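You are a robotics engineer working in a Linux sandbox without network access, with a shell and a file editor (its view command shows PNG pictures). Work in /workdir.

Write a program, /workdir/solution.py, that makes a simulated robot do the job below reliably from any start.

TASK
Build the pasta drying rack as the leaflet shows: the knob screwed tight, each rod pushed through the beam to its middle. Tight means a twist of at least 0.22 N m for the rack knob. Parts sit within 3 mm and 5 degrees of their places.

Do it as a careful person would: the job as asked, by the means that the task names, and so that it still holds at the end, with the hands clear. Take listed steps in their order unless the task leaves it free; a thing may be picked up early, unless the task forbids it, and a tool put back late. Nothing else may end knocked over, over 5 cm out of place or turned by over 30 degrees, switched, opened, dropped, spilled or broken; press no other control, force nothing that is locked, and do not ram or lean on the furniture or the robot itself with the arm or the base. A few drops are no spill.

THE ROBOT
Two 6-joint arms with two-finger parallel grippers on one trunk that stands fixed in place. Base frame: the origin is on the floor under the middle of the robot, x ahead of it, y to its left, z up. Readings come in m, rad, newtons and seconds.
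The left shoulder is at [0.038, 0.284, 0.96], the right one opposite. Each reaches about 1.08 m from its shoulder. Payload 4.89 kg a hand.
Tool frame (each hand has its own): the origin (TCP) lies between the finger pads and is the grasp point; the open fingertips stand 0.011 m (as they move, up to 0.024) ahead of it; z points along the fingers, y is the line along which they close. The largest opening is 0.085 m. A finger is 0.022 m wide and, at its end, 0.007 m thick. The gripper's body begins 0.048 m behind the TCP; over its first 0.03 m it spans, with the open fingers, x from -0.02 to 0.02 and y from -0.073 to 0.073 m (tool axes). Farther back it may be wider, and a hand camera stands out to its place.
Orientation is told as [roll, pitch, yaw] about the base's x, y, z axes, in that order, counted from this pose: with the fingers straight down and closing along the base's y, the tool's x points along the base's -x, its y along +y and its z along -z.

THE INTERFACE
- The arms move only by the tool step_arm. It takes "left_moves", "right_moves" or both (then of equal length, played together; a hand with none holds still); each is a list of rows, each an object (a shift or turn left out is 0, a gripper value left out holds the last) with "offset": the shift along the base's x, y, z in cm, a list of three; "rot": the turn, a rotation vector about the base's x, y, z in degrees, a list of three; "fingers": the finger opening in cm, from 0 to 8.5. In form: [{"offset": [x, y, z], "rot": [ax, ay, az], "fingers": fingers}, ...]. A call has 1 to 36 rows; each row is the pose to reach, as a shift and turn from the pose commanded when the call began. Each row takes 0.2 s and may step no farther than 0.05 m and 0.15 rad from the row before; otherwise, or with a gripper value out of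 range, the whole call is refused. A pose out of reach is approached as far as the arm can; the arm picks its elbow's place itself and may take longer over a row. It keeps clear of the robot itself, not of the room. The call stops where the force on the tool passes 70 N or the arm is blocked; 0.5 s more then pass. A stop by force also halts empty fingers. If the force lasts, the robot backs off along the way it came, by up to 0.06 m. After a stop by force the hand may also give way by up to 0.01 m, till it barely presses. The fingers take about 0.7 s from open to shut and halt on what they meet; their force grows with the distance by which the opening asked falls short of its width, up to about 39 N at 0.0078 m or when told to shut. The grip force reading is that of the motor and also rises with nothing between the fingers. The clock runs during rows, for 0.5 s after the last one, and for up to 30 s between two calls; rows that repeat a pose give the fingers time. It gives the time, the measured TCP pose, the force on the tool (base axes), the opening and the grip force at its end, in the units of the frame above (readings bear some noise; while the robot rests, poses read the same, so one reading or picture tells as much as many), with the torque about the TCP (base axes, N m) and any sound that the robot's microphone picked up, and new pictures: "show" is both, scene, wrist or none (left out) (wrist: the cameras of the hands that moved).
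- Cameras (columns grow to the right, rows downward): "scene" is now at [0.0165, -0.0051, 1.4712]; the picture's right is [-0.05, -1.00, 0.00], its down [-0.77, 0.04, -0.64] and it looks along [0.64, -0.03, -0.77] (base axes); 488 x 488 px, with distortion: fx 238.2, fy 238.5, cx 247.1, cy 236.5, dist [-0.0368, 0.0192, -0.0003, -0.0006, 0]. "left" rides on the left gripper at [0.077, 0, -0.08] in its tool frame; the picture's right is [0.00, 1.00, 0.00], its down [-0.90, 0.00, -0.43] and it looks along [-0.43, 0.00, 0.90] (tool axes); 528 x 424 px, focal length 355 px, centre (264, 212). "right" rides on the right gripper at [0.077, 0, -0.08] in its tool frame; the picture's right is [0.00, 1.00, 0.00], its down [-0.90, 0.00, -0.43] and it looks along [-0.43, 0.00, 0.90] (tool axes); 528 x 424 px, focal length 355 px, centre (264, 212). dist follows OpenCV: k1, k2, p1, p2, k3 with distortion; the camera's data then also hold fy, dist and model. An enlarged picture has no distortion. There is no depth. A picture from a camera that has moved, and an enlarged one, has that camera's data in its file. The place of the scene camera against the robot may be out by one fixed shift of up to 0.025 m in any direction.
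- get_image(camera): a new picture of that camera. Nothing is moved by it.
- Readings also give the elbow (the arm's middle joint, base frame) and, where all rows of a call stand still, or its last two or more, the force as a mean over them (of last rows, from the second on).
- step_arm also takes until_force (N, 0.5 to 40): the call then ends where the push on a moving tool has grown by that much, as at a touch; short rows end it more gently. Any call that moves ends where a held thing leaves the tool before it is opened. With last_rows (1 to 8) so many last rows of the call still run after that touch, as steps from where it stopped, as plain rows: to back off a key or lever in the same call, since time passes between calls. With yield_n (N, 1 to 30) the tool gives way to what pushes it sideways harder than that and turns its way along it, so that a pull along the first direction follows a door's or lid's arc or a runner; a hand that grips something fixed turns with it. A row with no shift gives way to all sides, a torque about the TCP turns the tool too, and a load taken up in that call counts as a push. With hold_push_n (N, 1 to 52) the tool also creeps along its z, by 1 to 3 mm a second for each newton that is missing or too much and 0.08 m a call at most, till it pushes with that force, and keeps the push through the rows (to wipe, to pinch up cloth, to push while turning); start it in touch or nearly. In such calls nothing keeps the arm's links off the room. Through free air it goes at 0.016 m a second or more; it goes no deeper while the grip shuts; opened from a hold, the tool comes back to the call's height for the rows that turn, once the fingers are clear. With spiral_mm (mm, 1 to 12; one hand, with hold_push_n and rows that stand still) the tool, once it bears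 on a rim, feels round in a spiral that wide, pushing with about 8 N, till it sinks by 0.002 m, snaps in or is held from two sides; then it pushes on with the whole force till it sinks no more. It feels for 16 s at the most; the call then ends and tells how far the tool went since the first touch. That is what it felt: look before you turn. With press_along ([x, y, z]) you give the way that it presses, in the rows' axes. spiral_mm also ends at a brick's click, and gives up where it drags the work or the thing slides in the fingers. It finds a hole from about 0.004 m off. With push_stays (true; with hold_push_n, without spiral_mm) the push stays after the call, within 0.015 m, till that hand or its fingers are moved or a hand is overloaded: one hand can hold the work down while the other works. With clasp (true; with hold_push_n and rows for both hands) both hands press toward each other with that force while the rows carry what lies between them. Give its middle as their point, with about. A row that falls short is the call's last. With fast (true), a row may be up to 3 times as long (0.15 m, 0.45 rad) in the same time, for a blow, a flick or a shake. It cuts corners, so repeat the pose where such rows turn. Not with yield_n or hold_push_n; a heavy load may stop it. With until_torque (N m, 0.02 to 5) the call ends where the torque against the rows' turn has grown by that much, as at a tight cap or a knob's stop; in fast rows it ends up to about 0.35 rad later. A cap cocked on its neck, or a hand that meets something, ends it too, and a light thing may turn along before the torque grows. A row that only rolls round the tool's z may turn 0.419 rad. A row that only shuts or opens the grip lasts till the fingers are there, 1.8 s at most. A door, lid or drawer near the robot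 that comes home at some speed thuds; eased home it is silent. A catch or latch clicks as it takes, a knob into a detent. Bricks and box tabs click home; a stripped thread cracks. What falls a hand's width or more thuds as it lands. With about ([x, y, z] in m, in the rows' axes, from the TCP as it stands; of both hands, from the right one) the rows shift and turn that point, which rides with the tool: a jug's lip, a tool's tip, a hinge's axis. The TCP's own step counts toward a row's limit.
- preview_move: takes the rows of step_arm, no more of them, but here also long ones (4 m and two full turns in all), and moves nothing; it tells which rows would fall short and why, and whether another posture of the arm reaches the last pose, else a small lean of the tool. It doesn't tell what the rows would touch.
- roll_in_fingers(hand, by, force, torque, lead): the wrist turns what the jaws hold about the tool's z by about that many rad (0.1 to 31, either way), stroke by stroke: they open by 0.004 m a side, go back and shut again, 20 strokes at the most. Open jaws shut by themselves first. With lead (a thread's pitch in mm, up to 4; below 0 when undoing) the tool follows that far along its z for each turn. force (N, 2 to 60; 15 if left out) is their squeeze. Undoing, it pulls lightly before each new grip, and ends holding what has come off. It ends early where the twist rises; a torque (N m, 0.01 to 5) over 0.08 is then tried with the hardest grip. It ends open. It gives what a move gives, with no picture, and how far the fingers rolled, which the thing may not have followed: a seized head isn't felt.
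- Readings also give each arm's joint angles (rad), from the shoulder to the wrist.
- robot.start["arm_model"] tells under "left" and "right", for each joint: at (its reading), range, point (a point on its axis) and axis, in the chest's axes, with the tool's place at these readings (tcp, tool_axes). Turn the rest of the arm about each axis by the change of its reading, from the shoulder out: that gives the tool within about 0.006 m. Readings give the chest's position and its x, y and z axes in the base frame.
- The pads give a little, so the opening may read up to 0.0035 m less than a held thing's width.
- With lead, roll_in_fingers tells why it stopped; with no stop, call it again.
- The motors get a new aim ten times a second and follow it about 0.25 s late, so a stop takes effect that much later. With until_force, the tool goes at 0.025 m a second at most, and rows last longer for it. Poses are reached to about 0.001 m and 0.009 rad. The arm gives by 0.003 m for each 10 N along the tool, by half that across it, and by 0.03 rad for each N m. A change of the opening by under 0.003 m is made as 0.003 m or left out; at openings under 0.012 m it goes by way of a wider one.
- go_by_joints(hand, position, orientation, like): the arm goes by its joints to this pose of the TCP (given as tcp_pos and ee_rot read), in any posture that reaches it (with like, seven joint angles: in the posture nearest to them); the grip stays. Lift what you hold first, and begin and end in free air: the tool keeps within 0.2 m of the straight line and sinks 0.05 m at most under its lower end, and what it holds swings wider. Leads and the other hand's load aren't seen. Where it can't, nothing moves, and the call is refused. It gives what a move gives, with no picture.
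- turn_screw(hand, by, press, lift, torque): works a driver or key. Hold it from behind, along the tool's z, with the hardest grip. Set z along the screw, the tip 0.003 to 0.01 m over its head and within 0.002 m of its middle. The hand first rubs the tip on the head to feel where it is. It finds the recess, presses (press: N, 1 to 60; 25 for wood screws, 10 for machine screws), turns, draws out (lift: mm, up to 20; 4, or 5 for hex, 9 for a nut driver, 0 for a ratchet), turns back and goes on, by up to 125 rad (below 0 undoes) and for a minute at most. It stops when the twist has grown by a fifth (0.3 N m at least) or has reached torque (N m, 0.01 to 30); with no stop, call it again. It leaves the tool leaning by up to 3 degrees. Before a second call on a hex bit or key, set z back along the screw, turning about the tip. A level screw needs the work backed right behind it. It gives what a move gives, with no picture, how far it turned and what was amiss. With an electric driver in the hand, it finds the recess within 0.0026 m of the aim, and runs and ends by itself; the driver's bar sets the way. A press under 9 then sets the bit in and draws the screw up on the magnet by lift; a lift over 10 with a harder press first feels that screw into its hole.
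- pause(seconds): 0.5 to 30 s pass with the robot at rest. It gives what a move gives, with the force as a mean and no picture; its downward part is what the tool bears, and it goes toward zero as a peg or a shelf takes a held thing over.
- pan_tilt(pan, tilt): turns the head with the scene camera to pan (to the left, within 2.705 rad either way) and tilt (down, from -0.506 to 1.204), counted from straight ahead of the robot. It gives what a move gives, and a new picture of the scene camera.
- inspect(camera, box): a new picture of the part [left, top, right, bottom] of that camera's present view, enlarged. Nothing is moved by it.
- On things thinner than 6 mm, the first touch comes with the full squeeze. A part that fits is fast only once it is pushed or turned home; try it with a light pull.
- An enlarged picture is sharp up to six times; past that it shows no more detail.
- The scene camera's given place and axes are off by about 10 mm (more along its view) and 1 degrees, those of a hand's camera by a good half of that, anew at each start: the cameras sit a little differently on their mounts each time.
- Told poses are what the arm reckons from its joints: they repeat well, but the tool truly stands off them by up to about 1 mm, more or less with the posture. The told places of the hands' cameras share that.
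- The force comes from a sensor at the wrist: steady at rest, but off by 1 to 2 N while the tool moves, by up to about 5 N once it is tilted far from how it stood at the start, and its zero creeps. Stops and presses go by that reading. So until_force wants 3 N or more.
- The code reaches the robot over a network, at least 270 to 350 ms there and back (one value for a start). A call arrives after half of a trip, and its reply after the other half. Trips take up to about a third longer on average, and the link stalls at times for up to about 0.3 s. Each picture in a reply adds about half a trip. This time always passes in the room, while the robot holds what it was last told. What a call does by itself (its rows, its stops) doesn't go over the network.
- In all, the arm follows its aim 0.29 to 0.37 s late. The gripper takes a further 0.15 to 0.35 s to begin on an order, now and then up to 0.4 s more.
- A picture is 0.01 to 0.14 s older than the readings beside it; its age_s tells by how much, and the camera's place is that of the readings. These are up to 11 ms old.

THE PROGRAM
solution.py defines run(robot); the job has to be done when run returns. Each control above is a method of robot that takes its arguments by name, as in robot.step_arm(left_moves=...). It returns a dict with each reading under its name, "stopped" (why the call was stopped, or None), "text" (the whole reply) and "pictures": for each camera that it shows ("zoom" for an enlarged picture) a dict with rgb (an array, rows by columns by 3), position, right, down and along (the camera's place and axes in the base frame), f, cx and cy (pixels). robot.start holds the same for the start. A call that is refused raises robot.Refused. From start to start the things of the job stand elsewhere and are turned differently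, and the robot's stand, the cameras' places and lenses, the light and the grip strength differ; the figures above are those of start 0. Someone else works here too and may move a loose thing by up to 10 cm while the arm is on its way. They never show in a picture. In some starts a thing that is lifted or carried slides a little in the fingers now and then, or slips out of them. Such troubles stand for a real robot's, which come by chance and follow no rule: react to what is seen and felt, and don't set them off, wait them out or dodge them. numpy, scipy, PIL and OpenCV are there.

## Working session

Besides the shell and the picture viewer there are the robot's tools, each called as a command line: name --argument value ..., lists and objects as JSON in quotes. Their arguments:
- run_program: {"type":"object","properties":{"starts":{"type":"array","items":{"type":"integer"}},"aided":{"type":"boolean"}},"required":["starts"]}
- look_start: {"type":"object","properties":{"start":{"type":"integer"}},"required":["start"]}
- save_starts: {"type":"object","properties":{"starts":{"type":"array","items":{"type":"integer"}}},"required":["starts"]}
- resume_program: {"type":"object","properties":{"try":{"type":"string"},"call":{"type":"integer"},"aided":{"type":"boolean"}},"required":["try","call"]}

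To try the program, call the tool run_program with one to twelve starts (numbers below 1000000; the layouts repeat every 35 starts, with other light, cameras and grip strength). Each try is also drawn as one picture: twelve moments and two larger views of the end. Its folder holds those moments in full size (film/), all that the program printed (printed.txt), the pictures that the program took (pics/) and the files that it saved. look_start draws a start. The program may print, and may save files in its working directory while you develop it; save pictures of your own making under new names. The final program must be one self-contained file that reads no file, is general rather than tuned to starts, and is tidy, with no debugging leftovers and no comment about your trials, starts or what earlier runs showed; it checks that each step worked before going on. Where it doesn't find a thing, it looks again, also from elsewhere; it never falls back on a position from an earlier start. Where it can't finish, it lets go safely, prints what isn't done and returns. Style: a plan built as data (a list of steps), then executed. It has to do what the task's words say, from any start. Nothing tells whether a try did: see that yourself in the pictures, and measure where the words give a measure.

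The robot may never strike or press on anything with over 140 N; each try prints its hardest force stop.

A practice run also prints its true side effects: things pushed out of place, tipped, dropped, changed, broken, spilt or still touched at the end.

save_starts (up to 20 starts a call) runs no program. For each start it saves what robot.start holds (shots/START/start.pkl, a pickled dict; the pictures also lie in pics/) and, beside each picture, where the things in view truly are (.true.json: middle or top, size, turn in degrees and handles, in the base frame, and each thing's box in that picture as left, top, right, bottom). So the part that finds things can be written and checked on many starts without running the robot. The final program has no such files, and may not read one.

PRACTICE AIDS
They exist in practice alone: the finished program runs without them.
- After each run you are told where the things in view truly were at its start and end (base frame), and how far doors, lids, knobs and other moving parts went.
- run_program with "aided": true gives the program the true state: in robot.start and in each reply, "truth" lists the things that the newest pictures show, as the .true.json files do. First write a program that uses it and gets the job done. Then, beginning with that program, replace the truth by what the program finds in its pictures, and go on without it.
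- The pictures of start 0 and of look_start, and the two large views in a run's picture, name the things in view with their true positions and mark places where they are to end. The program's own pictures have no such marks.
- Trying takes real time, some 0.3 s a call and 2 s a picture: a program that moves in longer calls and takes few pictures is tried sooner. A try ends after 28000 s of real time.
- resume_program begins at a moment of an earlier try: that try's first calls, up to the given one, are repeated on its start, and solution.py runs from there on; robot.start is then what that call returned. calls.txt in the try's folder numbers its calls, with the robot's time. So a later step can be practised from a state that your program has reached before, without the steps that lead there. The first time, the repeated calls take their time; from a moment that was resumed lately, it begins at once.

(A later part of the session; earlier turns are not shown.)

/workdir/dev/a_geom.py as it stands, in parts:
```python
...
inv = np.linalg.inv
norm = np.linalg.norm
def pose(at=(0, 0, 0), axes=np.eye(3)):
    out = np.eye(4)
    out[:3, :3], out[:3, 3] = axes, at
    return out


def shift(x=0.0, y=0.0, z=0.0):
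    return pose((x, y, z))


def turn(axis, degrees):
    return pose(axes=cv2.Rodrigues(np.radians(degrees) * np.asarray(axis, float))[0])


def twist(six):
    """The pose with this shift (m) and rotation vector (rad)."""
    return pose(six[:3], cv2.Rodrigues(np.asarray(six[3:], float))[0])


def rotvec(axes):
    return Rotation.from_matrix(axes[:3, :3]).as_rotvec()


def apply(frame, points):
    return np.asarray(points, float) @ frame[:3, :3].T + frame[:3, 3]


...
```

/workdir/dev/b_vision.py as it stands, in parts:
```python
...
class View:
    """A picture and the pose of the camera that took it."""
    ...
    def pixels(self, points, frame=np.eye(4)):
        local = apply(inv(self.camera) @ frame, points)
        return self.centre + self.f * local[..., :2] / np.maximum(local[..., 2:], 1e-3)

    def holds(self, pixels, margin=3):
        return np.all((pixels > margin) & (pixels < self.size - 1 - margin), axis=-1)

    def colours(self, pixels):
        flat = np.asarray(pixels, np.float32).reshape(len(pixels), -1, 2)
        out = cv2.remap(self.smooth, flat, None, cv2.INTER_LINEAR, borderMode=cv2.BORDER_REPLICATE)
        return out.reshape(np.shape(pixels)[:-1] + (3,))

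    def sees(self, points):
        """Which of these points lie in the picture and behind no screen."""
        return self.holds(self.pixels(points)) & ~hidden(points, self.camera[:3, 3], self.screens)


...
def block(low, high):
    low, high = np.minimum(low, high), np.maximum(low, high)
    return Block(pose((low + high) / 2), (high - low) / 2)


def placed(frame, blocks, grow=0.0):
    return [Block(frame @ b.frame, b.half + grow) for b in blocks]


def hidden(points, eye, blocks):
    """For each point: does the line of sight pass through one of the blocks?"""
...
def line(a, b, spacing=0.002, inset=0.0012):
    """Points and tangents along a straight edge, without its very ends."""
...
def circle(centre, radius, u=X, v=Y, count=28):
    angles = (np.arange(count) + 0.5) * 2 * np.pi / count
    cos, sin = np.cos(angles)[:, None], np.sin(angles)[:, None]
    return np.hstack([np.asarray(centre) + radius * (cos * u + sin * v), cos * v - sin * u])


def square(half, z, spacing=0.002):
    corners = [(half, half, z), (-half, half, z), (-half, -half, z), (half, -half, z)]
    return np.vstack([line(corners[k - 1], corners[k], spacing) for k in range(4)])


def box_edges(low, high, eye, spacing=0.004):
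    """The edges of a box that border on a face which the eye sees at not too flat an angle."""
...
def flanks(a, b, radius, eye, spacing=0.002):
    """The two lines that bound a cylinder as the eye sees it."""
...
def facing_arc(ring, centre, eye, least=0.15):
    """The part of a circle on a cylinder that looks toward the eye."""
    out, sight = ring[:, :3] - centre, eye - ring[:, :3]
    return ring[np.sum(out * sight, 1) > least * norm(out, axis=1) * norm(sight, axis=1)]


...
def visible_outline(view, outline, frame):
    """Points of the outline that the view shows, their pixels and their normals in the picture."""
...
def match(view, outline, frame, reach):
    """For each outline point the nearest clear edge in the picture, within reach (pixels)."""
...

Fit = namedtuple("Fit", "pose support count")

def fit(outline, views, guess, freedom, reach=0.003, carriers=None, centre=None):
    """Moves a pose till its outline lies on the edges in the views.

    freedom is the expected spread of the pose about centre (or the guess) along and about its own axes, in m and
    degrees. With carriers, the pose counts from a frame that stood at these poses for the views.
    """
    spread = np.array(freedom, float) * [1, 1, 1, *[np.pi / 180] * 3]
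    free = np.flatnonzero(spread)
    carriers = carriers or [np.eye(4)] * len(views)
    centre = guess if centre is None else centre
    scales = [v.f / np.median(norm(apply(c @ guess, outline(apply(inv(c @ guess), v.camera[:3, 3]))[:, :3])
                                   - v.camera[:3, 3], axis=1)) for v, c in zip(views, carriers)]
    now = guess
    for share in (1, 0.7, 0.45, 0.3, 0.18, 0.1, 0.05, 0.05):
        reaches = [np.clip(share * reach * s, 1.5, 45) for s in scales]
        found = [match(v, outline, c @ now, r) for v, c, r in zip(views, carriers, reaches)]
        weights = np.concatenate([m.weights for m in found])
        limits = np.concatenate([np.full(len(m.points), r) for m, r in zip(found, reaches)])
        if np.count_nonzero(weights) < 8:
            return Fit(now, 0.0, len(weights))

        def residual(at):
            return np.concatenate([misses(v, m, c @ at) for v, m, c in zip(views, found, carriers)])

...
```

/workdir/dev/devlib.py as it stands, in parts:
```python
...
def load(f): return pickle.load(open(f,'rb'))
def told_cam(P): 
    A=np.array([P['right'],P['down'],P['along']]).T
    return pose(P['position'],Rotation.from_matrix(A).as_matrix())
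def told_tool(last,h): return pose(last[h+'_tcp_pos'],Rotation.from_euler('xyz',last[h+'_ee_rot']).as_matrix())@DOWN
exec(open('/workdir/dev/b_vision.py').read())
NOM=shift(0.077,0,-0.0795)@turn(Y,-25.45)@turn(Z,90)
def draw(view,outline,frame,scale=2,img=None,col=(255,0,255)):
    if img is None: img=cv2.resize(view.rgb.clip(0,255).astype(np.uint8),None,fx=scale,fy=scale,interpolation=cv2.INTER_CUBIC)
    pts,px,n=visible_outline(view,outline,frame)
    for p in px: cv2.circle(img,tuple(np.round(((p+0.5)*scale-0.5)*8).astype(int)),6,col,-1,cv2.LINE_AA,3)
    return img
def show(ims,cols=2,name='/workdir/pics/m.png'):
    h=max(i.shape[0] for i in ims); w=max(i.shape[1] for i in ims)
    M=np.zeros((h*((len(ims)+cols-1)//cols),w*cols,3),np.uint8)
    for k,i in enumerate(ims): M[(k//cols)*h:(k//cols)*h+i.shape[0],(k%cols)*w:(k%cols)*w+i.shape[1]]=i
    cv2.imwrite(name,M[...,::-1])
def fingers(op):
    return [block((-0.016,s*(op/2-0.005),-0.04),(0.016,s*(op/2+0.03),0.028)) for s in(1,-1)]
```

View /workdir/pics/m.png

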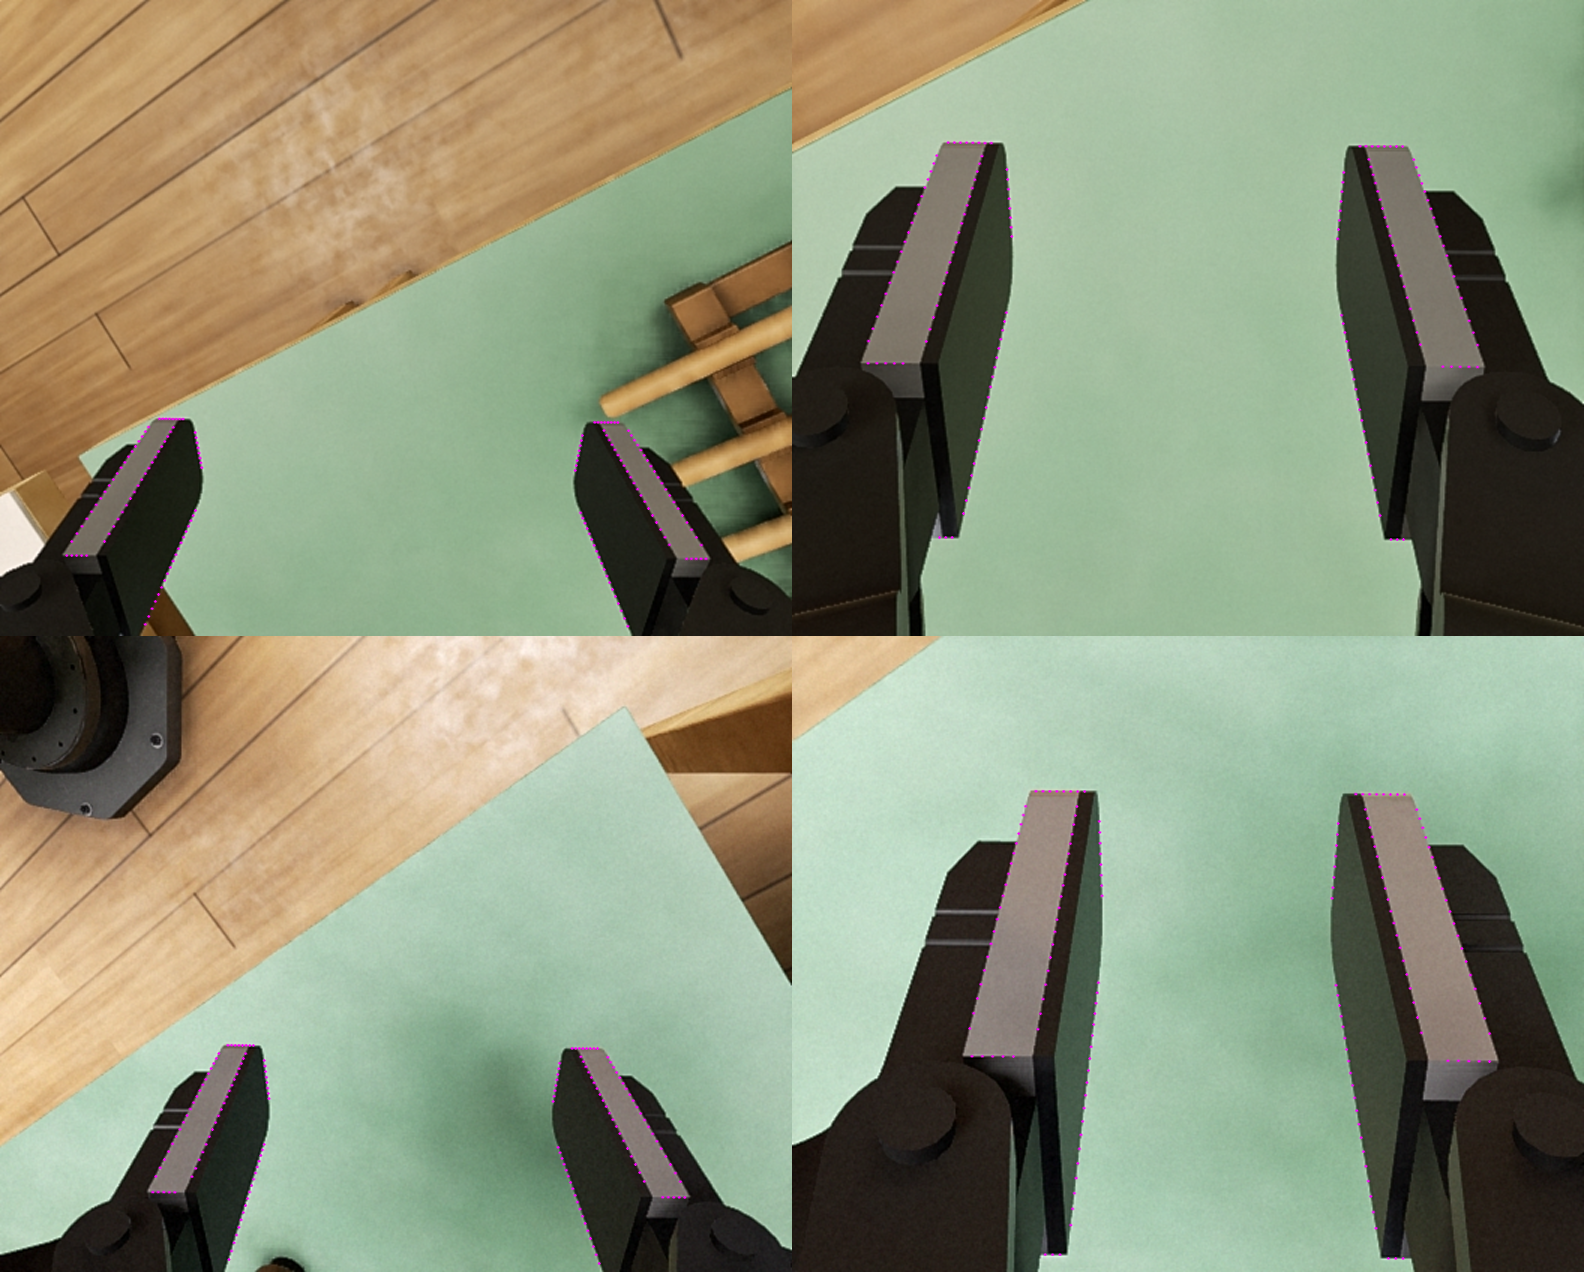

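```bash
cd /workdir/dev; cat > t_dims.py <<'EOF'
from devlib import *
from scipy.optimize import least_squares
_,Ms=pickle.load(open('fing.pkl','rb'))
fs=sorted(glob.glob('../runs/005_start0/p*.pkl'))
vs=[]
for i,f in enumerate(fs):
    d=load(f); T=told_cam(d['pic'])@inv(NOM); vs.append(View(d['pic'],T@Ms[0,'left' if i<21 else 'right'],T,placed(T,fingers(0.085))))
def dims(make,g0,groups,P0,name,reach=(12,8,5,3,2),sp=[.002,.002,.001,.2,.2,2]):
    # each group of views has its own pose; sizes g shared
    g0=np.array(g0,float); x=np.r_[g0,np.zeros(6*len(groups))]; n=len(g0)
    sig=np.r_[np.full(n,3e-3),np.tile(np.array(sp)*[1,1,1,.017,.017,.017],len(groups))]; x0=x.copy()
    for rc in reach:
        ms=[]
        for gi,G in enumerate(groups):
            F=P0@twist(x[n+6*gi:n+6*gi+6])
            for v in G:
                eye=apply(inv(F),v.camera[:3,3]); E,sel=make(x[:n],eye,None)
                keep=v.sees(apply(F,E[:,:3]))
                ms.append((gi,v,eye,sel,keep,match(v,lambda e:E,F,max(1.5,rc*v.f/1400))))
        def r(x):
            out=[]
            for gi,v,eye,sel,keep,m in ms:
                E,_=make(x[:n],eye,sel); out.append(m.weights*np.sum((v.pixels(E[keep,:3],P0@twist(x[n+6*gi:n+6*gi+6]))-m.targets)*m.normals,1))
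            return np.concatenate(out+[(x-x0)/sig])
        s=least_squares(r,x,x_scale=sig,loss='soft_l1',f_scale=0.4,max_nfev=10); x=s.x
    print(name,'med',np.median(abs(s.fun)).round(2),(x[:n]*1000).round(2),[ (x[n+6*gi:n+6*gi+3]*1000).round(1) for gi in range(len(groups))])
    return [draw(v,lambda e:make(x[:n],eye,sel)[0],P0@twist(x[n+6*gi:n+6*gi+6]),1) for gi,v,eye,sel,keep,m in ms]
def ln(a,b,N):
    a=np.array(a,float);b=np.array(b,float); t=np.linspace(0.03,0.97,N)[:,None]; return np.hstack([a+t*(b-a),np.tile((b-a)/norm(b-a),(N,1))])
def beam(g,eye,sel):
    hr,hz,sr,nw,nd,p1,p2,p3=g; s=np.sign(eye[1]); w=.013;L=.14;H=.03
    E=[ln((-L,t*w,H),(L,t*w,H),70) for t in(1,-1)]+[ln((t*L,-w,H),(t*L,w,H),10) for t in(1,-1)]+[circle((0,0,H),sr)]
    if abs(eye[1])>0.1:
        E+=[ln((t*.02,s*w,0),(t*L,s*w,0),30) for t in(1,-1)]+[ln((-nw,s*w,nd),(nw,s*w,nd),12)]+[ln((t*nw,s*w,nd*.3),(t*nw,s*w,nd*.9),4) for t in(1,-1)]
        E+=[circle((t*p,s*w,hz),hr,X,Z) for p in(p1,p2,p3) for t in(1,-1)]
    return np.vstack(E),None
ims=dims(beam,[.0055,.017,.0037,.0125,.005,.04,.08,.12],[vs[10:12],vs[12:14]],pose((0.704,0.268,0.74))@turn(Z,105),'beam',(30,20,12,8,5,3,2))[:2]
def knob(g,eye,sel):
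    r0,z0,r1,z1,z2,r3=g; E=[circle((0,0,z0),r0,count=40),circle((0,0,z1),r1,count=40)]
    a=circle((0,0,z2),r1,count=40); b=circle((0,0,0),r3,count=40); u=eye*[1,1,0]; t=norm(u)/norm(eye); u/=norm(u)
    if t>0.5: E=[E[0],E[1][circle((0,0,0),1,count=40)[:,:3]@u>-0.2],a[circle((0,0,0),1,count=40)[:,:3]@u>0.3],b[circle((0,0,0),1,count=40)[:,:3]@u>0.6]]
    return np.vstack(E),None
ims+=dims(knob,[.013,.027,.017,.023,.009,.011],[[vs[15],vs[17]]],pose((0.796,0.165,0.74)),'knob',(20,12,8,5,3,2))
def spacer(g,eye,sel):
    r0,z0,r1=g; E=[circle((0,0,z0),r0,count=40),circle((0,0,z0),r1)]
    b=circle((0,0,0),r0,count=40); u=eye*[1,1,0]; t=norm(u)/norm(eye); u/=norm(u)
    if t>0.5: E+=[b[circle((0,0,0),1,count=40)[:,:3]@u>0.3]]
    return np.vstack(E),None
ims+=dims(spacer,[.012,.009,.0034],[[vs[15],vs[17]]],pose((0.847,0.205,0.74)),'spacer',(20,12,8,5,3,2))
def post(g,eye,sel):
    L,S,sr=g; w=.012; s=np.sign(eye[0])
    E=[ln((t*w,w,0),(t*w,w,L),60) for t in(1,-1)]+[ln((-w,w,z),(w,w,z),10) for z in(0,L)]+[ln((s*w,-w,0),(s*w,-w,L),60)]
    u=eye*[1,1,0]/norm(eye[:2]); sd=np.cross(Z,u)
    E+=[ln(t*sr*sd+Z*(L+.01),t*sr*sd+Z*(S-.003),15) for t in(1,-1)]+[ln(-.001*sd+Z*S-u*0.0015*0,.001*sd+Z*S,3)]
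    return np.vstack(E),None
P0=pose((0.839,0.074,0.752))@turn(Z,-2)@turn(Y,90)@turn(Z,90)@shift(0,0,-0.1385)
ims+=dims(post,[.232,.277,.003],[vs[18:21]],P0,'post',(30,20,12,8,5,3,2),[.002,.002,.002,2,2,.3])[::2]
show(ims,4)
EOF
python3 t_dims.py
```

```text
beam med 0.16 [  5.38  17.19   3.54  12.3    6.05  40.09  80.15 120.24] [array([ 0.4,  0.3, -0.1]), array([0.6, 0.5, 0.9])]
knob med 0.19 [12.99 27.22 17.   23.21 10.21 11.82] [array([-0.9,  1.2,  0.4])]
spacer med 0.25 [12.53  7.9   3.49] [array([-0.2,  0.6,  1. ])]
post med 0.07 [232. 277.   3.] [array([-1.1, -4.5, -1.9])]
```

View /workdir/pics/m.png

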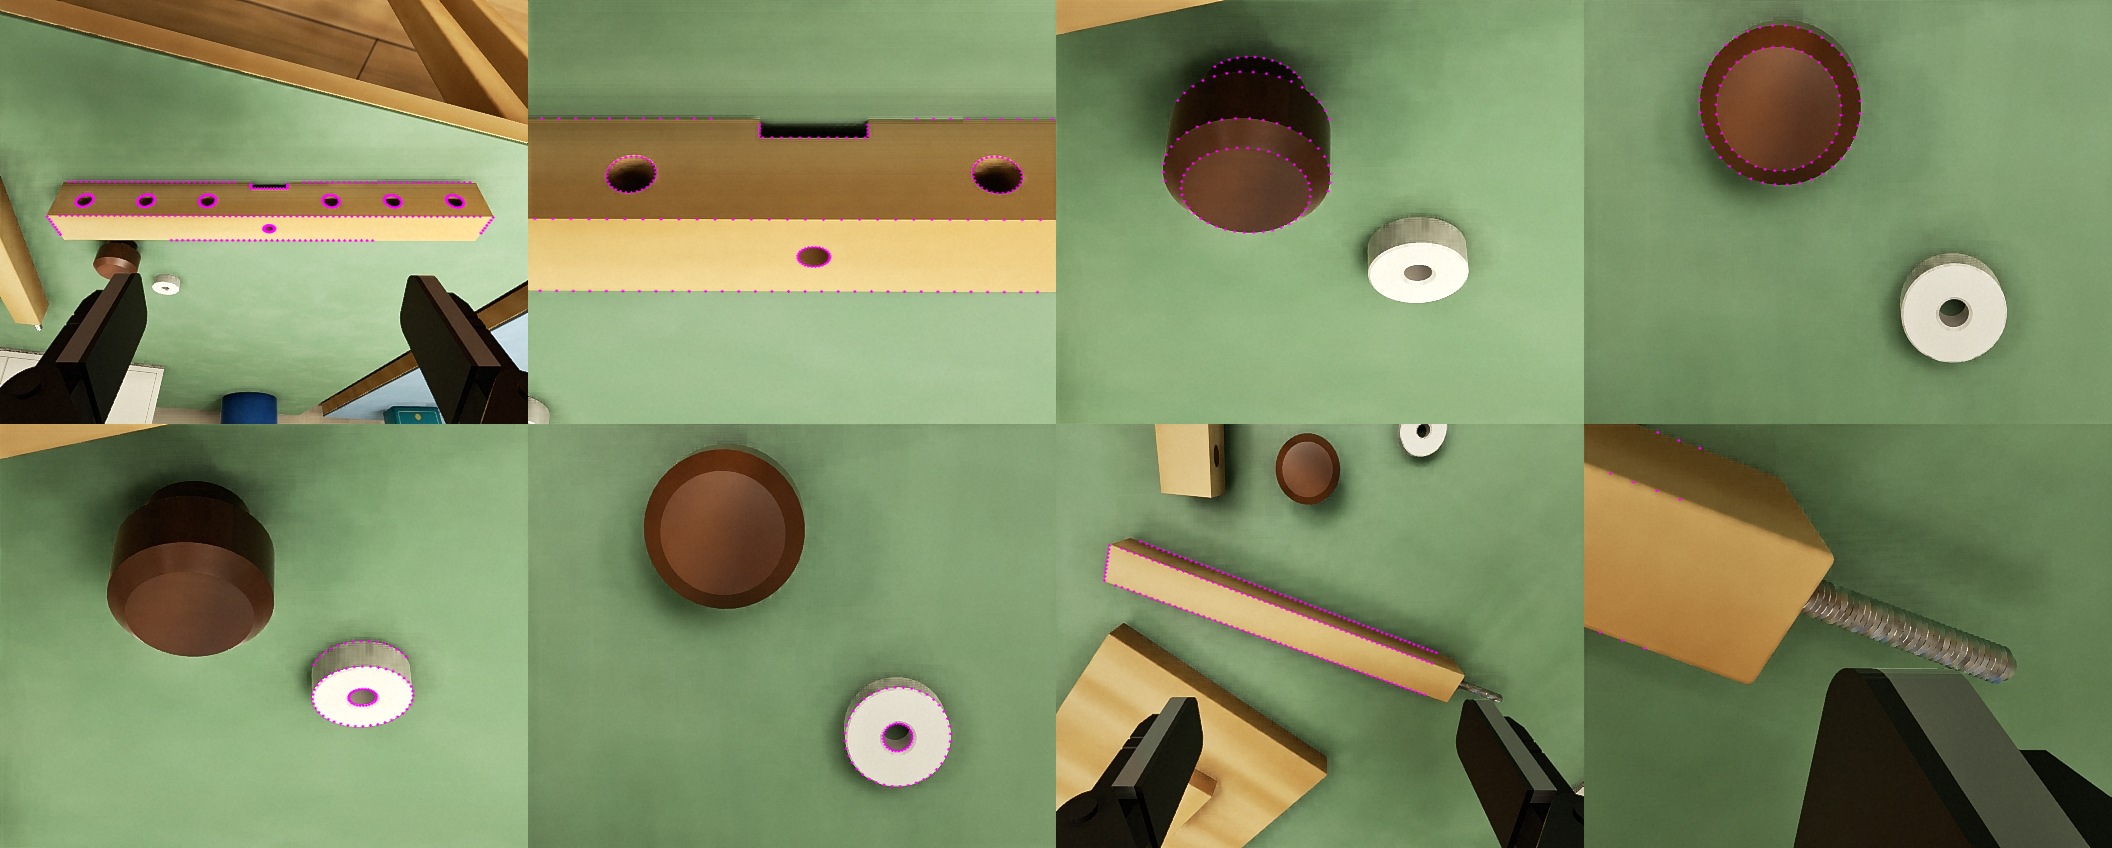

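```bash
cd /workdir/dev; python3 - <<'EOF'
src=open('t_dims.py').read().split("ims=dims(beam")[0].replace("placed(T,fingers(0.085))","placed(T,[block((-0.012,s*0.0415,-0.04),(0.012,s*0.051,0.0125)) for s in(1,-1)])")
exec(src)
def rect(v,F,xs,ys,k=8):
    xs_=np.arange(*xs,1/k)/1000; ys_=np.arange(*ys,1/k)/1000
    G=np.stack(np.broadcast_arrays(xs_[None,:],ys_[:,None],0.),-1)
    im=v.colours(v.pixels(G,F)).clip(0,255).astype(np.uint8).copy()
    for x in range(xs[0],xs[1]):
        if x%5==0: cv2.line(im,((x-xs[0])*k,0),((x-xs[0])*k,8),(255,0,255),1)
        if x%10==0: cv2.putText(im,str(x),((x-xs[0])*k-10,22),0,0.4,(255,0,255))
    for y in range(ys[0],ys[1]):
        if y%5==0: cv2.line(im,(0,(y-ys[0])*k),(8,(y-ys[0])*k),(255,0,255),1); cv2.putText(im,str(y),(10,(y-ys[0])*k+4),0,0.4,(255,0,255))
    return im
P0=pose((0.839,0.074,0.752))@turn(Z,-2)@turn(Y,90)@turn(Z,90)@shift(0,0,-0.1385)
o=lambda e:box_edges((-.012,-.012,0),(.012,.012,.232),e)
F=fit(o,vs[18:20],P0,[.003,.0005,.003,.1,2,.1],0.004); print((inv(P0)@F.pose)[:3,3],F.support)
W=F.pose@turn(Y,-90)@turn(X,-90)
if W[2,2]<0: W=W@turn(X,180)
ims=[rect(vs[20],W,(215,290),(-20,20)),rect(vs[20],W@shift(0,0,.012),(215,290),(-20,20)),rect(vs[18],W@shift(0,0,.012),(-20,55),(-20,20))]
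R=pose((0.878,-0.368,0.757))@turn(Z,65)
ims+=[rect(vs[22],R,(-37,38),(-20,20)),rect(vs[22],R,(10,85),(-20,20)),rect(vs[21],R,(55,130),(-20,20))]
show(ims,3)
def rod(g,eye,sel):
    r,b,L=g; u=eye*[0,1,1]/norm(eye[1:]); sd=np.cross(X,u)
    E=[ln(t*r*sd+X*a,t*r*sd+X*c,30) for t in(1,-1) for a,c in((-.055,-.015),(.015,.055),(-.115,-.085),(.085,.115))]
    for x in(b,-b): E.append(circle((x,0,0),r,u,sd,40)[[0,1,2,3,4,5,-1,-2,-3,-4,-5,-6]])
    return np.vstack(E),None
for c in((0.878,-0.368,0.757),(0.841,-0.351,0.757)): dims(rod,[.005,.013,.12],[vs[21:23],vs[23:25],vs[25:27]],pose(c)@turn(Z,65),'rod',(12,8,5,3,2),[.002,.002,.0003,.001,.2,1])
EOF
```

```text
[ 0.0003 -0.0016  0.0043] 0.9889196675900277
rod med 0.2 [  4.94  13.09 120.  ] [array([-1.6, -1.8, -2.7]), array([-1.6, -0.3,  0.1]), array([-1.5,  0. ,  0.4])]
rod med 0.14 [  4.96  13.03 120.  ] [array([-1. , -0.8, -0.1]), array([-1.1, -0.7,  0. ]), array([-1. , -1. ,  0.1])]
```

View /workdir/pics/m.png

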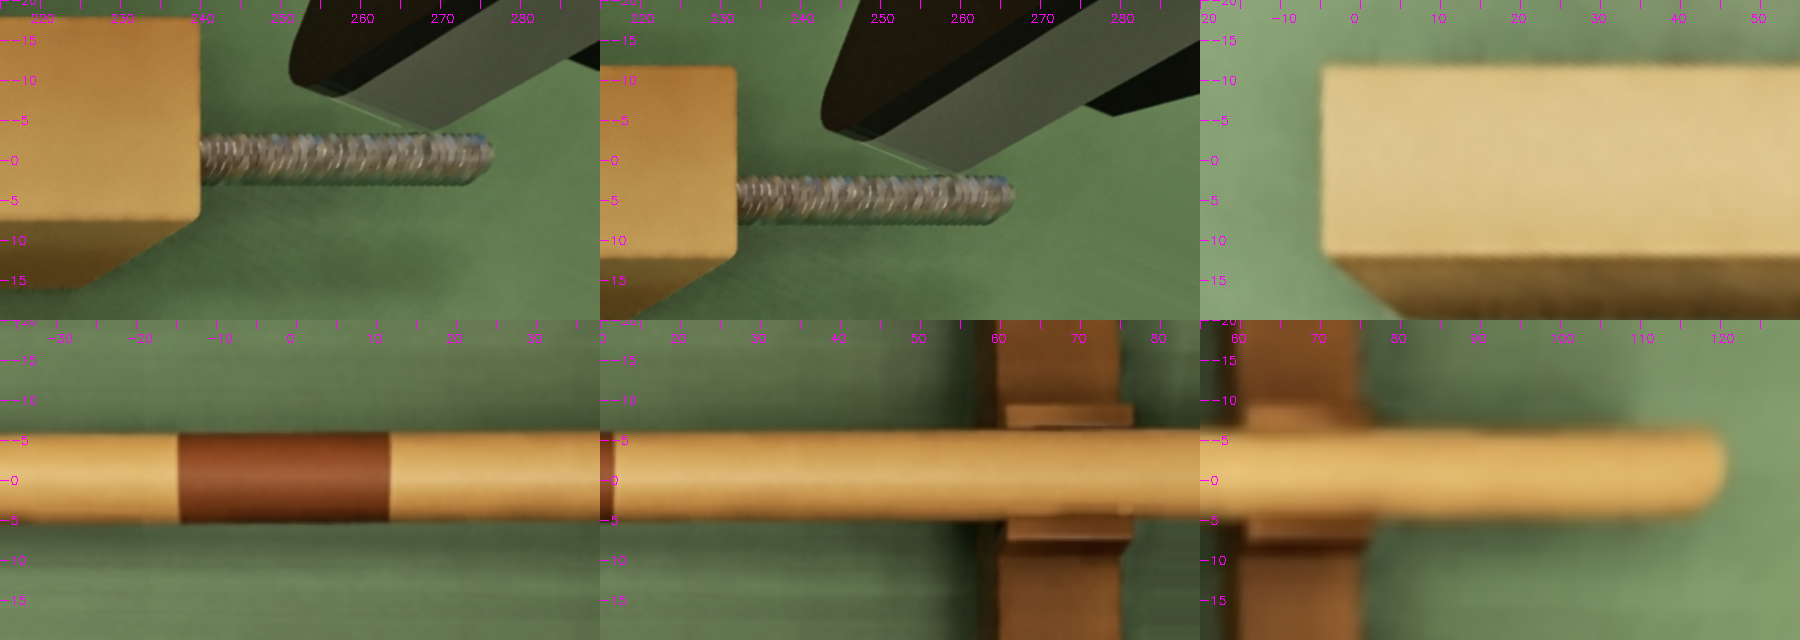

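```bash
cd /workdir/dev; cat > c_parts.py <<'EOF'


# ---------------------------------------------------------------- the parts
# Base, beam, spacer and knob count from the middle of their underside, the post from its foot (z toward the stud),
# a rod from its middle (x along it).

PLATE_HALF, PLATE_TOP, BOSS_HALF, BOSS_TOP, SOCKET_HALF, SOCKET_FLOOR = 0.095, 0.020, 0.032, 0.036, 0.0124, 0.010
POST_HALF, POST_TOP, STUD_TOP, STUD_RADIUS = 0.012, 0.235, 0.277, 0.003
BEAM_HALF, BEAM_SIDE, BEAM_TOP, NOTCH_HALF, NOTCH_DEPTH = 0.14, 0.013, 0.030, 0.0123, 0.006
HOLES, HOLE_HEIGHT, HOLE_RADIUS, BORE_RADIUS = (0.04, -0.04, 0.08, -0.08, 0.12, -0.12), 0.017, 0.00535, 0.0035
SPACER_RADIUS, SPACER_TOP = 0.0125, 0.008
KNOB_RADIUS, KNOB_TOP, KNOB_FLAT, KNOB_BAND, KNOB_NECK = 0.017, 0.027, 0.013, (0.010, 0.023), 0.012
ROD_RADIUS, ROD_HALF, BAND_HALF, ROD_CHAMFER = 0.005, 0.12, 0.013, 0.0015


def base_outline(eye):
    return np.vstack([square(PLATE_HALF, PLATE_TOP, 0.005), square(BOSS_HALF, BOSS_TOP, 0.003),
                      square(SOCKET_HALF, BOSS_TOP, 0.0015)])


def post_outline(eye):
    body = box_edges((-POST_HALF, -POST_HALF, 0), (POST_HALF, POST_HALF, POST_TOP), eye, 0.002)
    stud = flanks((0, 0, POST_TOP + 0.002), (0, 0, STUD_TOP - 0.002), STUD_RADIUS, eye)
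    core = block((-0.011, -0.011, 0.001), (0.011, 0.011, POST_TOP - 0.001))
    return np.vstack([body, stud[~hidden(stud[:, :3], eye, [core])]])


def beam_outline(eye):
    edges = box_edges((-BEAM_HALF, -BEAM_SIDE, 0), (BEAM_HALF, BEAM_SIDE, BEAM_TOP), eye, 0.003)
    out = [edges[(np.abs(edges[:, 0]) > NOTCH_HALF + 0.001) | (edges[:, 2] > NOTCH_DEPTH)]]
    if eye[2] - BEAM_TOP > 0.2 * norm(eye):
        out.append(circle((0, 0, BEAM_TOP), BORE_RADIUS, count=20))
    side = np.sign(eye[1]) * BEAM_SIDE
    for x in HOLES:
        if abs(eye[1]) - BEAM_SIDE > 0.3 * norm(eye - x * X):
            out.append(circle((x, side, HOLE_HEIGHT), HOLE_RADIUS, X, Z, 20))
    return np.vstack(out)


def spacer_outline(eye):
    return np.vstack([circle((0, 0, SPACER_TOP), SPACER_RADIUS, count=48), circle((0, 0, SPACER_TOP), BORE_RADIUS),
                      facing_arc(circle((0, 0, 0), SPACER_RADIUS, count=32), np.zeros(3), eye, 0.3)])


def knob_outline(eye):
    low, high = KNOB_BAND
    shoulder = circle((0, 0, high), KNOB_RADIUS, count=56)
    sight = eye - shoulder[:, :3]
    slope = shoulder[:, :3] * (1, 1, 0) / KNOB_RADIUS + Z
    out = [circle((0, 0, KNOB_TOP), KNOB_FLAT, count=32), shoulder[np.sum(slope * sight, 1) > 0],
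           facing_arc(circle((0, 0, low), KNOB_RADIUS, count=48), low * Z, eye, 0.2)]
    if norm(eye[:2]) > 0.4 * norm(eye):
        out.append(flanks(low * Z, high * Z, KNOB_RADIUS, eye, 0.001))
    return np.vstack(out)


def rod_outline(eye):
    end = ROD_HALF - ROD_CHAMFER
    out = [flanks(-end * X, end * X, ROD_RADIUS, eye)]
    for x in (BAND_HALF, -BAND_HALF):
        out.append(facing_arc(circle(x * X, ROD_RADIUS, Y, Z, 40), x * X, eye, 0.3))
    return np.vstack(out)


def upright_block(half_x, half_y, bottom, top):
    return block((-half_x, -half_y, bottom), (half_x, half_y, top))


Kind = namedtuple("Kind", "name outline blocks width")
BASE = Kind("base", base_outline, [upright_block(PLATE_HALF, PLATE_HALF, 0, PLATE_TOP),
                                   upright_block(BOSS_HALF, BOSS_HALF, PLATE_TOP, BOSS_TOP)], 2 * BOSS_HALF)
POST = Kind("post", post_outline, [upright_block(POST_HALF, POST_HALF, 0, POST_TOP),
                                   upright_block(STUD_RADIUS, STUD_RADIUS, POST_TOP, STUD_TOP)], 2 * POST_HALF)
BEAM = Kind("beam", beam_outline, [upright_block(BEAM_HALF, BEAM_SIDE, 0, BEAM_TOP)], 2 * BEAM_SIDE)
SPACER = Kind("spacer", spacer_outline, [upright_block(0.012, 0.012, 0, SPACER_TOP)], 0.024)
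KNOB = Kind("knob", knob_outline, [upright_block(0.016, 0.016, 0, KNOB_TOP)], 2 * KNOB_RADIUS)
ROD = Kind("rod", rod_outline, [upright_block(ROD_HALF, ROD_RADIUS, -ROD_RADIUS, ROD_RADIUS)], 2 * ROD_RADIUS)


# ---------------------------------------------------------------- the gripper

OPEN = 0.085
PAD_HALF, PAD_LENGTH, PAD_THICK, PAD_CORNER, PAD_RUBBER = 0.011, 0.0376, 0.00667, 0.0048, 0.00157
NOMINAL_MOUNT = shift(0.077, 0, -0.0795) @ turn(Y, -25.45) @ turn(Z, 90)


def fingertip(opening):
    """How far the fingertips stand ahead of the TCP; they swing on an arc as they close."""
    return np.sqrt(0.057 ** 2 - (opening / 2 - 0.00555) ** 2) - 0.03211


def pad_outline(opening):
    def outline(eye):
        out = []
        tip = fingertip(opening)
        corner = np.array([PAD_HALF - PAD_CORNER, 0, tip - PAD_CORNER])
        for side in (1, -1):
            def at(x, outward, back):
                return x, side * (opening / 2 + 0.00013 + outward), tip - back

            crest = flanks(corner + Y * side * (opening / 2 + 0.001), corner + Y * side * (opening / 2 + 0.0065),
                           PAD_CORNER, eye, 0.0004)
            out += [crest[crest[:, 2] > corner[2]],
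                    line(at(-PAD_HALF, 0, 0.006), at(-PAD_HALF, 0, 0.036), 0.001),
                    line(at(-0.006, 0, 0), at(0.006, 0, 0), 0.001),
                    line(at(-PAD_HALF, 0, PAD_LENGTH), at(-PAD_HALF, 0.0024, PAD_LENGTH), 0.0005),
                    line(at(PAD_HALF, 0.002, PAD_LENGTH), at(PAD_HALF, PAD_THICK, PAD_LENGTH), 0.0004),
                    line(at(PAD_HALF, PAD_THICK, 0.005), at(PAD_HALF, PAD_THICK, 0.036), 0.001),
                    line(at(PAD_HALF, PAD_RUBBER, 0.005), at(PAD_HALF, PAD_RUBBER, 0.036), 0.001)]
        return np.vstack(out)
    return outline


def finger_screens(opening):
    """Blocks that cover the fingers in a picture."""
    tip, inner = fingertip(opening), opening / 2 - 0.0006
    return [block((-x, side * inner, back), (x, side * (inner + thick), front)) for side in (1, -1)
            for x, thick, back, front in ((0.0118, 0.0085, -0.03, tip + 0.0008), (0.009, 0.018, -0.04, tip - 0.005),
                                          (0.021, 0.04, -0.07, tip - 0.036))]


def hand_balls(opening):
    """Centres and radii of balls that fill the hand, in the tool frame."""
    tip, half = fingertip(opening), opening / 2
    balls = [(0, 0, -0.075, 0.027), (0, 0, -0.11, 0.042), (0, 0, -0.15, 0.042), (0, 0, -0.19, 0.046),
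             (0, 0, -0.242, 0.062), (0.077, 0, -0.09, 0.03), (0.045, 0, -0.11, 0.025)]
    for side in (1, -1):
        balls += [(x, side * (half + 0.0035), tip - back, 0.0035) for x in (-0.007, 0, 0.007) for back in (0.004, 0.01)]
        balls += [(x, side * (half + 0.007), tip - 0.021, 0.007) for x in (-0.005, 0.005)]
        balls += [(0, side * (half + 0.011), tip - 0.04, 0.013), (0, side * (half / 2 + 0.032), -0.062, 0.021)]
    return np.array(balls)


def clearance(balls, blocks):
    """The least distance between any of the balls and any of the blocks."""
    least = np.inf
    for frame, half in blocks:
        out = np.abs((balls[:, :3] - frame[:3, 3]) @ frame[:3, :3]) - half
        least = min(least, np.min(norm(np.maximum(out, 0), axis=1) + np.minimum(out.max(1), 0) - balls[:, 3]))
    return least


def fill(blocks, spacing=0.015):
    """Points (balls of no size) over the faces of the blocks."""
    out = []
    for frame, half in blocks:
        grid = np.stack(np.meshgrid(*[np.linspace(-h, h, 2 + int(2 * h / spacing)) for h in half]), -1).reshape(-1, 3)
        out.append(apply(frame, grid))
    return np.pad(np.vstack(out), ((0, 0), (0, 1)))


def sweep(view, outline, frame, candidates, blur):
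    """Of the candidate moves of a pose, the one that brings its outline nearest to edges in the view."""
    points, _, normals = visible_outline(view, outline, frame)
    if not len(points):
        return frame
    image = np.log(20 + cv2.GaussianBlur(view.rgb, (0, 0), 1.2))
    dx, dy = (cv2.Sobel(image, cv2.CV_32F, *way) / 8 for way in ((1, 0), (0, 1)))
    angles = np.arange(8) * np.pi / 8
    maps = np.stack([cv2.GaussianBlur(np.minimum(norm(dx * float(np.cos(a)) + dy * float(np.sin(a)), axis=2), 0.1),
                                      (0, 0), blur) for a in angles])
    which = np.round(np.arctan2(normals[:, 1], normals[:, 0]) / np.pi * 8).astype(int) % 8
    local = inv(view.camera) @ frame @ candidates
    moved = np.einsum("cij,pj->cpi", local[:, :3, :3], points) + local[:, None, :3, 3]
    pixels = np.round(view.centre + view.f * moved[..., :2] / np.maximum(moved[..., 2:], 1e-3)).astype(int)
    inside = view.holds(pixels, 0)
    pixels *= inside[..., None]
    return frame @ candidates[np.argmax(np.sum(maps[which, pixels[..., 1], pixels[..., 0]] * inside, 1))]


def lattice(*ranges):
    """Poses on a grid: for each of x, y, z (m) and the turns about them (degrees) a half range and a step."""
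    ranges = list(ranges) + [None] * (6 - len(ranges))
    axes = [np.zeros(1) if r is None else np.arange(-round(r[0] / r[1]), round(r[0] / r[1]) + 1) * r[1] for r in ranges]
    grid = np.stack(np.meshgrid(*axes), -1).reshape(-1, 6)
    out = np.tile(np.eye(4), (len(grid), 1, 1))
    out[:, :3, 3], out[:, :3, :3] = grid[:, :3], Rotation.from_rotvec(np.radians(grid[:, 3:])).as_matrix()
    return out


def find_mount(shots):
    """The camera's pose on the hand, from pictures of the empty fingers: (picture, opening) pairs."""
    views = [View(picture, NOMINAL_MOUNT) for picture, _ in shots]
    outlines = [pad_outline(opening) for _, opening in shots]
    tool = sweep(views[0], lambda eye: outlines[0](eye)[::2], np.eye(4), lattice(*[(0.024, 0.0015)] * 3), 2.0)
    fitted = fit(outlines[0], views[:1], tool, (0.01, 0.01, 0.01, 1, 1, 1), 0.002)
    fitted = fit(outlines, views, fitted.pose, (0.01, 0.01, 0.01, 1, 1, 1), 0.0007)
    return inv(fitted.pose) @ NOMINAL_MOUNT, fitted.support
EOF
python3 - <<'EOF'
s=open('b_vision.py').read()
s=s.replace('''    carriers = carriers or [np.eye(4)] * len(views)
    centre = guess if centre is None else centre
    scales = [v.f / np.median(norm(apply(c @ guess, outline(apply(inv(c @ guess), v.camera[:3, 3]))[:, :3])
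                                   - v.camera[:3, 3], axis=1)) for v, c in zip(views, carriers)]
''','''    carriers = carriers or [np.eye(4)] * len(views)
    outlines = outline if isinstance(outline, list) else [outline] * len(views)
    centre = guess if centre is None else centre
    scales = [pixels_per_metre(v, o, c @ guess) for v, o, c in zip(views, outlines, carriers)]
''').replace('''found = [match(v, outline, c @ now, r) for v, c, r in zip(views, carriers, reaches)]''','''found = [match(v, o, c @ now, r) for v, o, c, r in zip(views, outlines, carriers, reaches)]''').replace('''Fit = namedtuple(''','''def pixels_per_metre(view, outline, frame):
    points = visible_outline(view, outline, frame)[0]
    return view.f / np.median(apply(inv(view.camera) @ frame, points)[:, 2]) if len(points) else view.f


Fit = namedtuple(''')
open('b_vision.py','w').write(s)
s=open('devlib.py').read().replace("NOM=shift","exec(open('/workdir/dev/c_parts.py').read())\nNOM=shift")
open('devlib.py','w').write(s)
EOF
python3 - <<'EOF'
from devlib import *
import time
from scipy.optimize import least_squares
o=np.array([85.2,60.4,40.35,25.2])/1000; t=np.array([11.31,19.36,23.0,24.44])/1000
s=least_squares(lambda x:(np.sqrt(x[0]**2-(o/2-x[1])**2)-x[2]-t)*1000,[.057,.0055,.032],x_scale=1e-3); print(s.x*1000,s.fun,fingertip(o)*1000)
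_,Ms=pickle.load(open('fing.pkl','rb'))
for (st,h),M in Ms.items():
    ds=[load(f) for f in sorted(glob.glob(f'../runs/007_start{st}/p*_fing*_{h}.pkl'))]
    for sel in((1,),(1,3),(1,5),(0,1,3,5)):
        t0=time.time(); m,sup=find_mount([(ds[i]['pic'],ds[i]['last'][h+'_opening']) for i in sel])
        D=inv(M)@m; print(st,h,sel,(D[:3,3]*1000).round(2),np.degrees(rotvec(D)).round(3),round(sup,2),round(time.time()-t0,1))
EOF
```

```text
[56.4319  5.9535 31.6027] [ 0.001  -0.0052  0.0078 -0.0036] [11.2062 19.2843 22.9818 24.4523]
0 left (1,) [-0.03 -0.46 -0.11] [-0.267  0.012 -0.002] 1.0 1.0
0 left (1, 3) [ 0.01 -0.33  0.01] [-0.188 -0.003  0.015] 1.0 0.8
0 left (1, 5) [-0.03 -0.17 -0.01] [-0.087  0.009 -0.019] 1.0 0.8
0 left (0, 1, 3, 5) [0.   0.08 0.07] [0.028 0.001 0.001] 1.0 0.9
0 right (1,) [ 0.07 -0.1  -0.32] [-0.021 -0.024  0.023] 1.0 0.9
0 right (1, 3) [-0.01  0.11  0.23] [ 0.029 -0.    -0.023] 1.0 0.8
0 right (1, 5) [ 0.09 -0.3  -0.19] [-0.113 -0.035  0.016] 1.0 1.0
0 right (0, 1, 3, 5) [-0.01  0.22  0.18] [ 0.089  0.002 -0.004] 1.0 0.8
9 left (1,) [-0.19  0.08  0.  ] [ 0.014  0.078 -0.053] 1.0 0.8
9 left (1, 3) [-0.04 -0.01 -0.07] [-0.003  0.014 -0.024] 1.0 1.0
9 left (1, 5) [-0.07  0.09  0.17] [ 0.027  0.022 -0.037] 1.0 0.8
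9 left (0, 1, 3, 5) [-0.04  0.22  0.08] [ 0.102  0.011 -0.017] 1.0 0.9
9 right (1,) [-0.11 -0.    0.06] [-0.031  0.055  0.004] 1.0 0.8
9 right (1, 3) [-0.01 -0.17 -0.03] [-0.089  0.007  0.008] 1.0 0.9
9 right (1, 5) [-0.04  0.06  0.13] [0.012 0.018 0.003] 1.0 0.8
9 right (0, 1, 3, 5) [-0.04  0.18  0.1 ] [ 0.072  0.017 -0.012] 1.0 0.8
11 left (1,) [0.02 0.27 0.23] [0.117 0.01  0.029] 1.0 0.9
11 left (1, 3) [-0.08 -0.11 -0.07] [-0.063  0.039 -0.007] 0.99 0.8
11 left (1, 5) [0.03 0.13 0.24] [ 0.03  -0.007  0.013] 1.0 0.8
11 left (0, 1, 3, 5) [-0.01  0.2   0.15] [ 0.077  0.005 -0.02 ] 1.0 0.9
11 right (1,) [-0.08  0.11  0.36] [ 0.005  0.029 -0.013] 1.0 0.8
11 right (1, 3) [-0.03 -0.26 -0.08] [-0.129  0.013 -0.01 ] 1.0 0.8
11 right (1, 5) [-0.05 -0.01  0.29] [-0.046  0.02  -0.002] 1.0 0.9
11 right (0, 1, 3, 5) [-0.05  0.17  0.21] [ 0.046  0.019 -0.006] 1.0 0.8
18 left (1,) [ 0.14 -0.39 -0.09] [-0.264 -0.036  0.089] 1.0 0.8
18 left (1, 3) [-0.01 -0.19  0.05] [-0.137  0.005 -0.002] 1.0 0.9
18 left (1, 5) [-0.04  0.22 -0.01] [ 0.134  0.009 -0.037] 1.0 0.8
18 left (0, 1, 3, 5) [-0.01  0.19  0.06] [ 0.095 -0.001 -0.019] 1.0 0.8
18 right (1,) [ 0.03 -0.12 -0.09] [-0.095 -0.013  0.008] 1.0 1.0
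18 right (1, 3) [-0.    0.04 -0.02] [ 0.021 -0.002 -0.005] 1.0 0.9
18 right (1, 5) [ 0.01 -0.12  0.06] [-0.087 -0.002  0.006] 1.0 0.9
18 right (0, 1, 3, 5) [0.01 0.11 0.07] [ 0.05  -0.009 -0.004] 1.0 1.0
```

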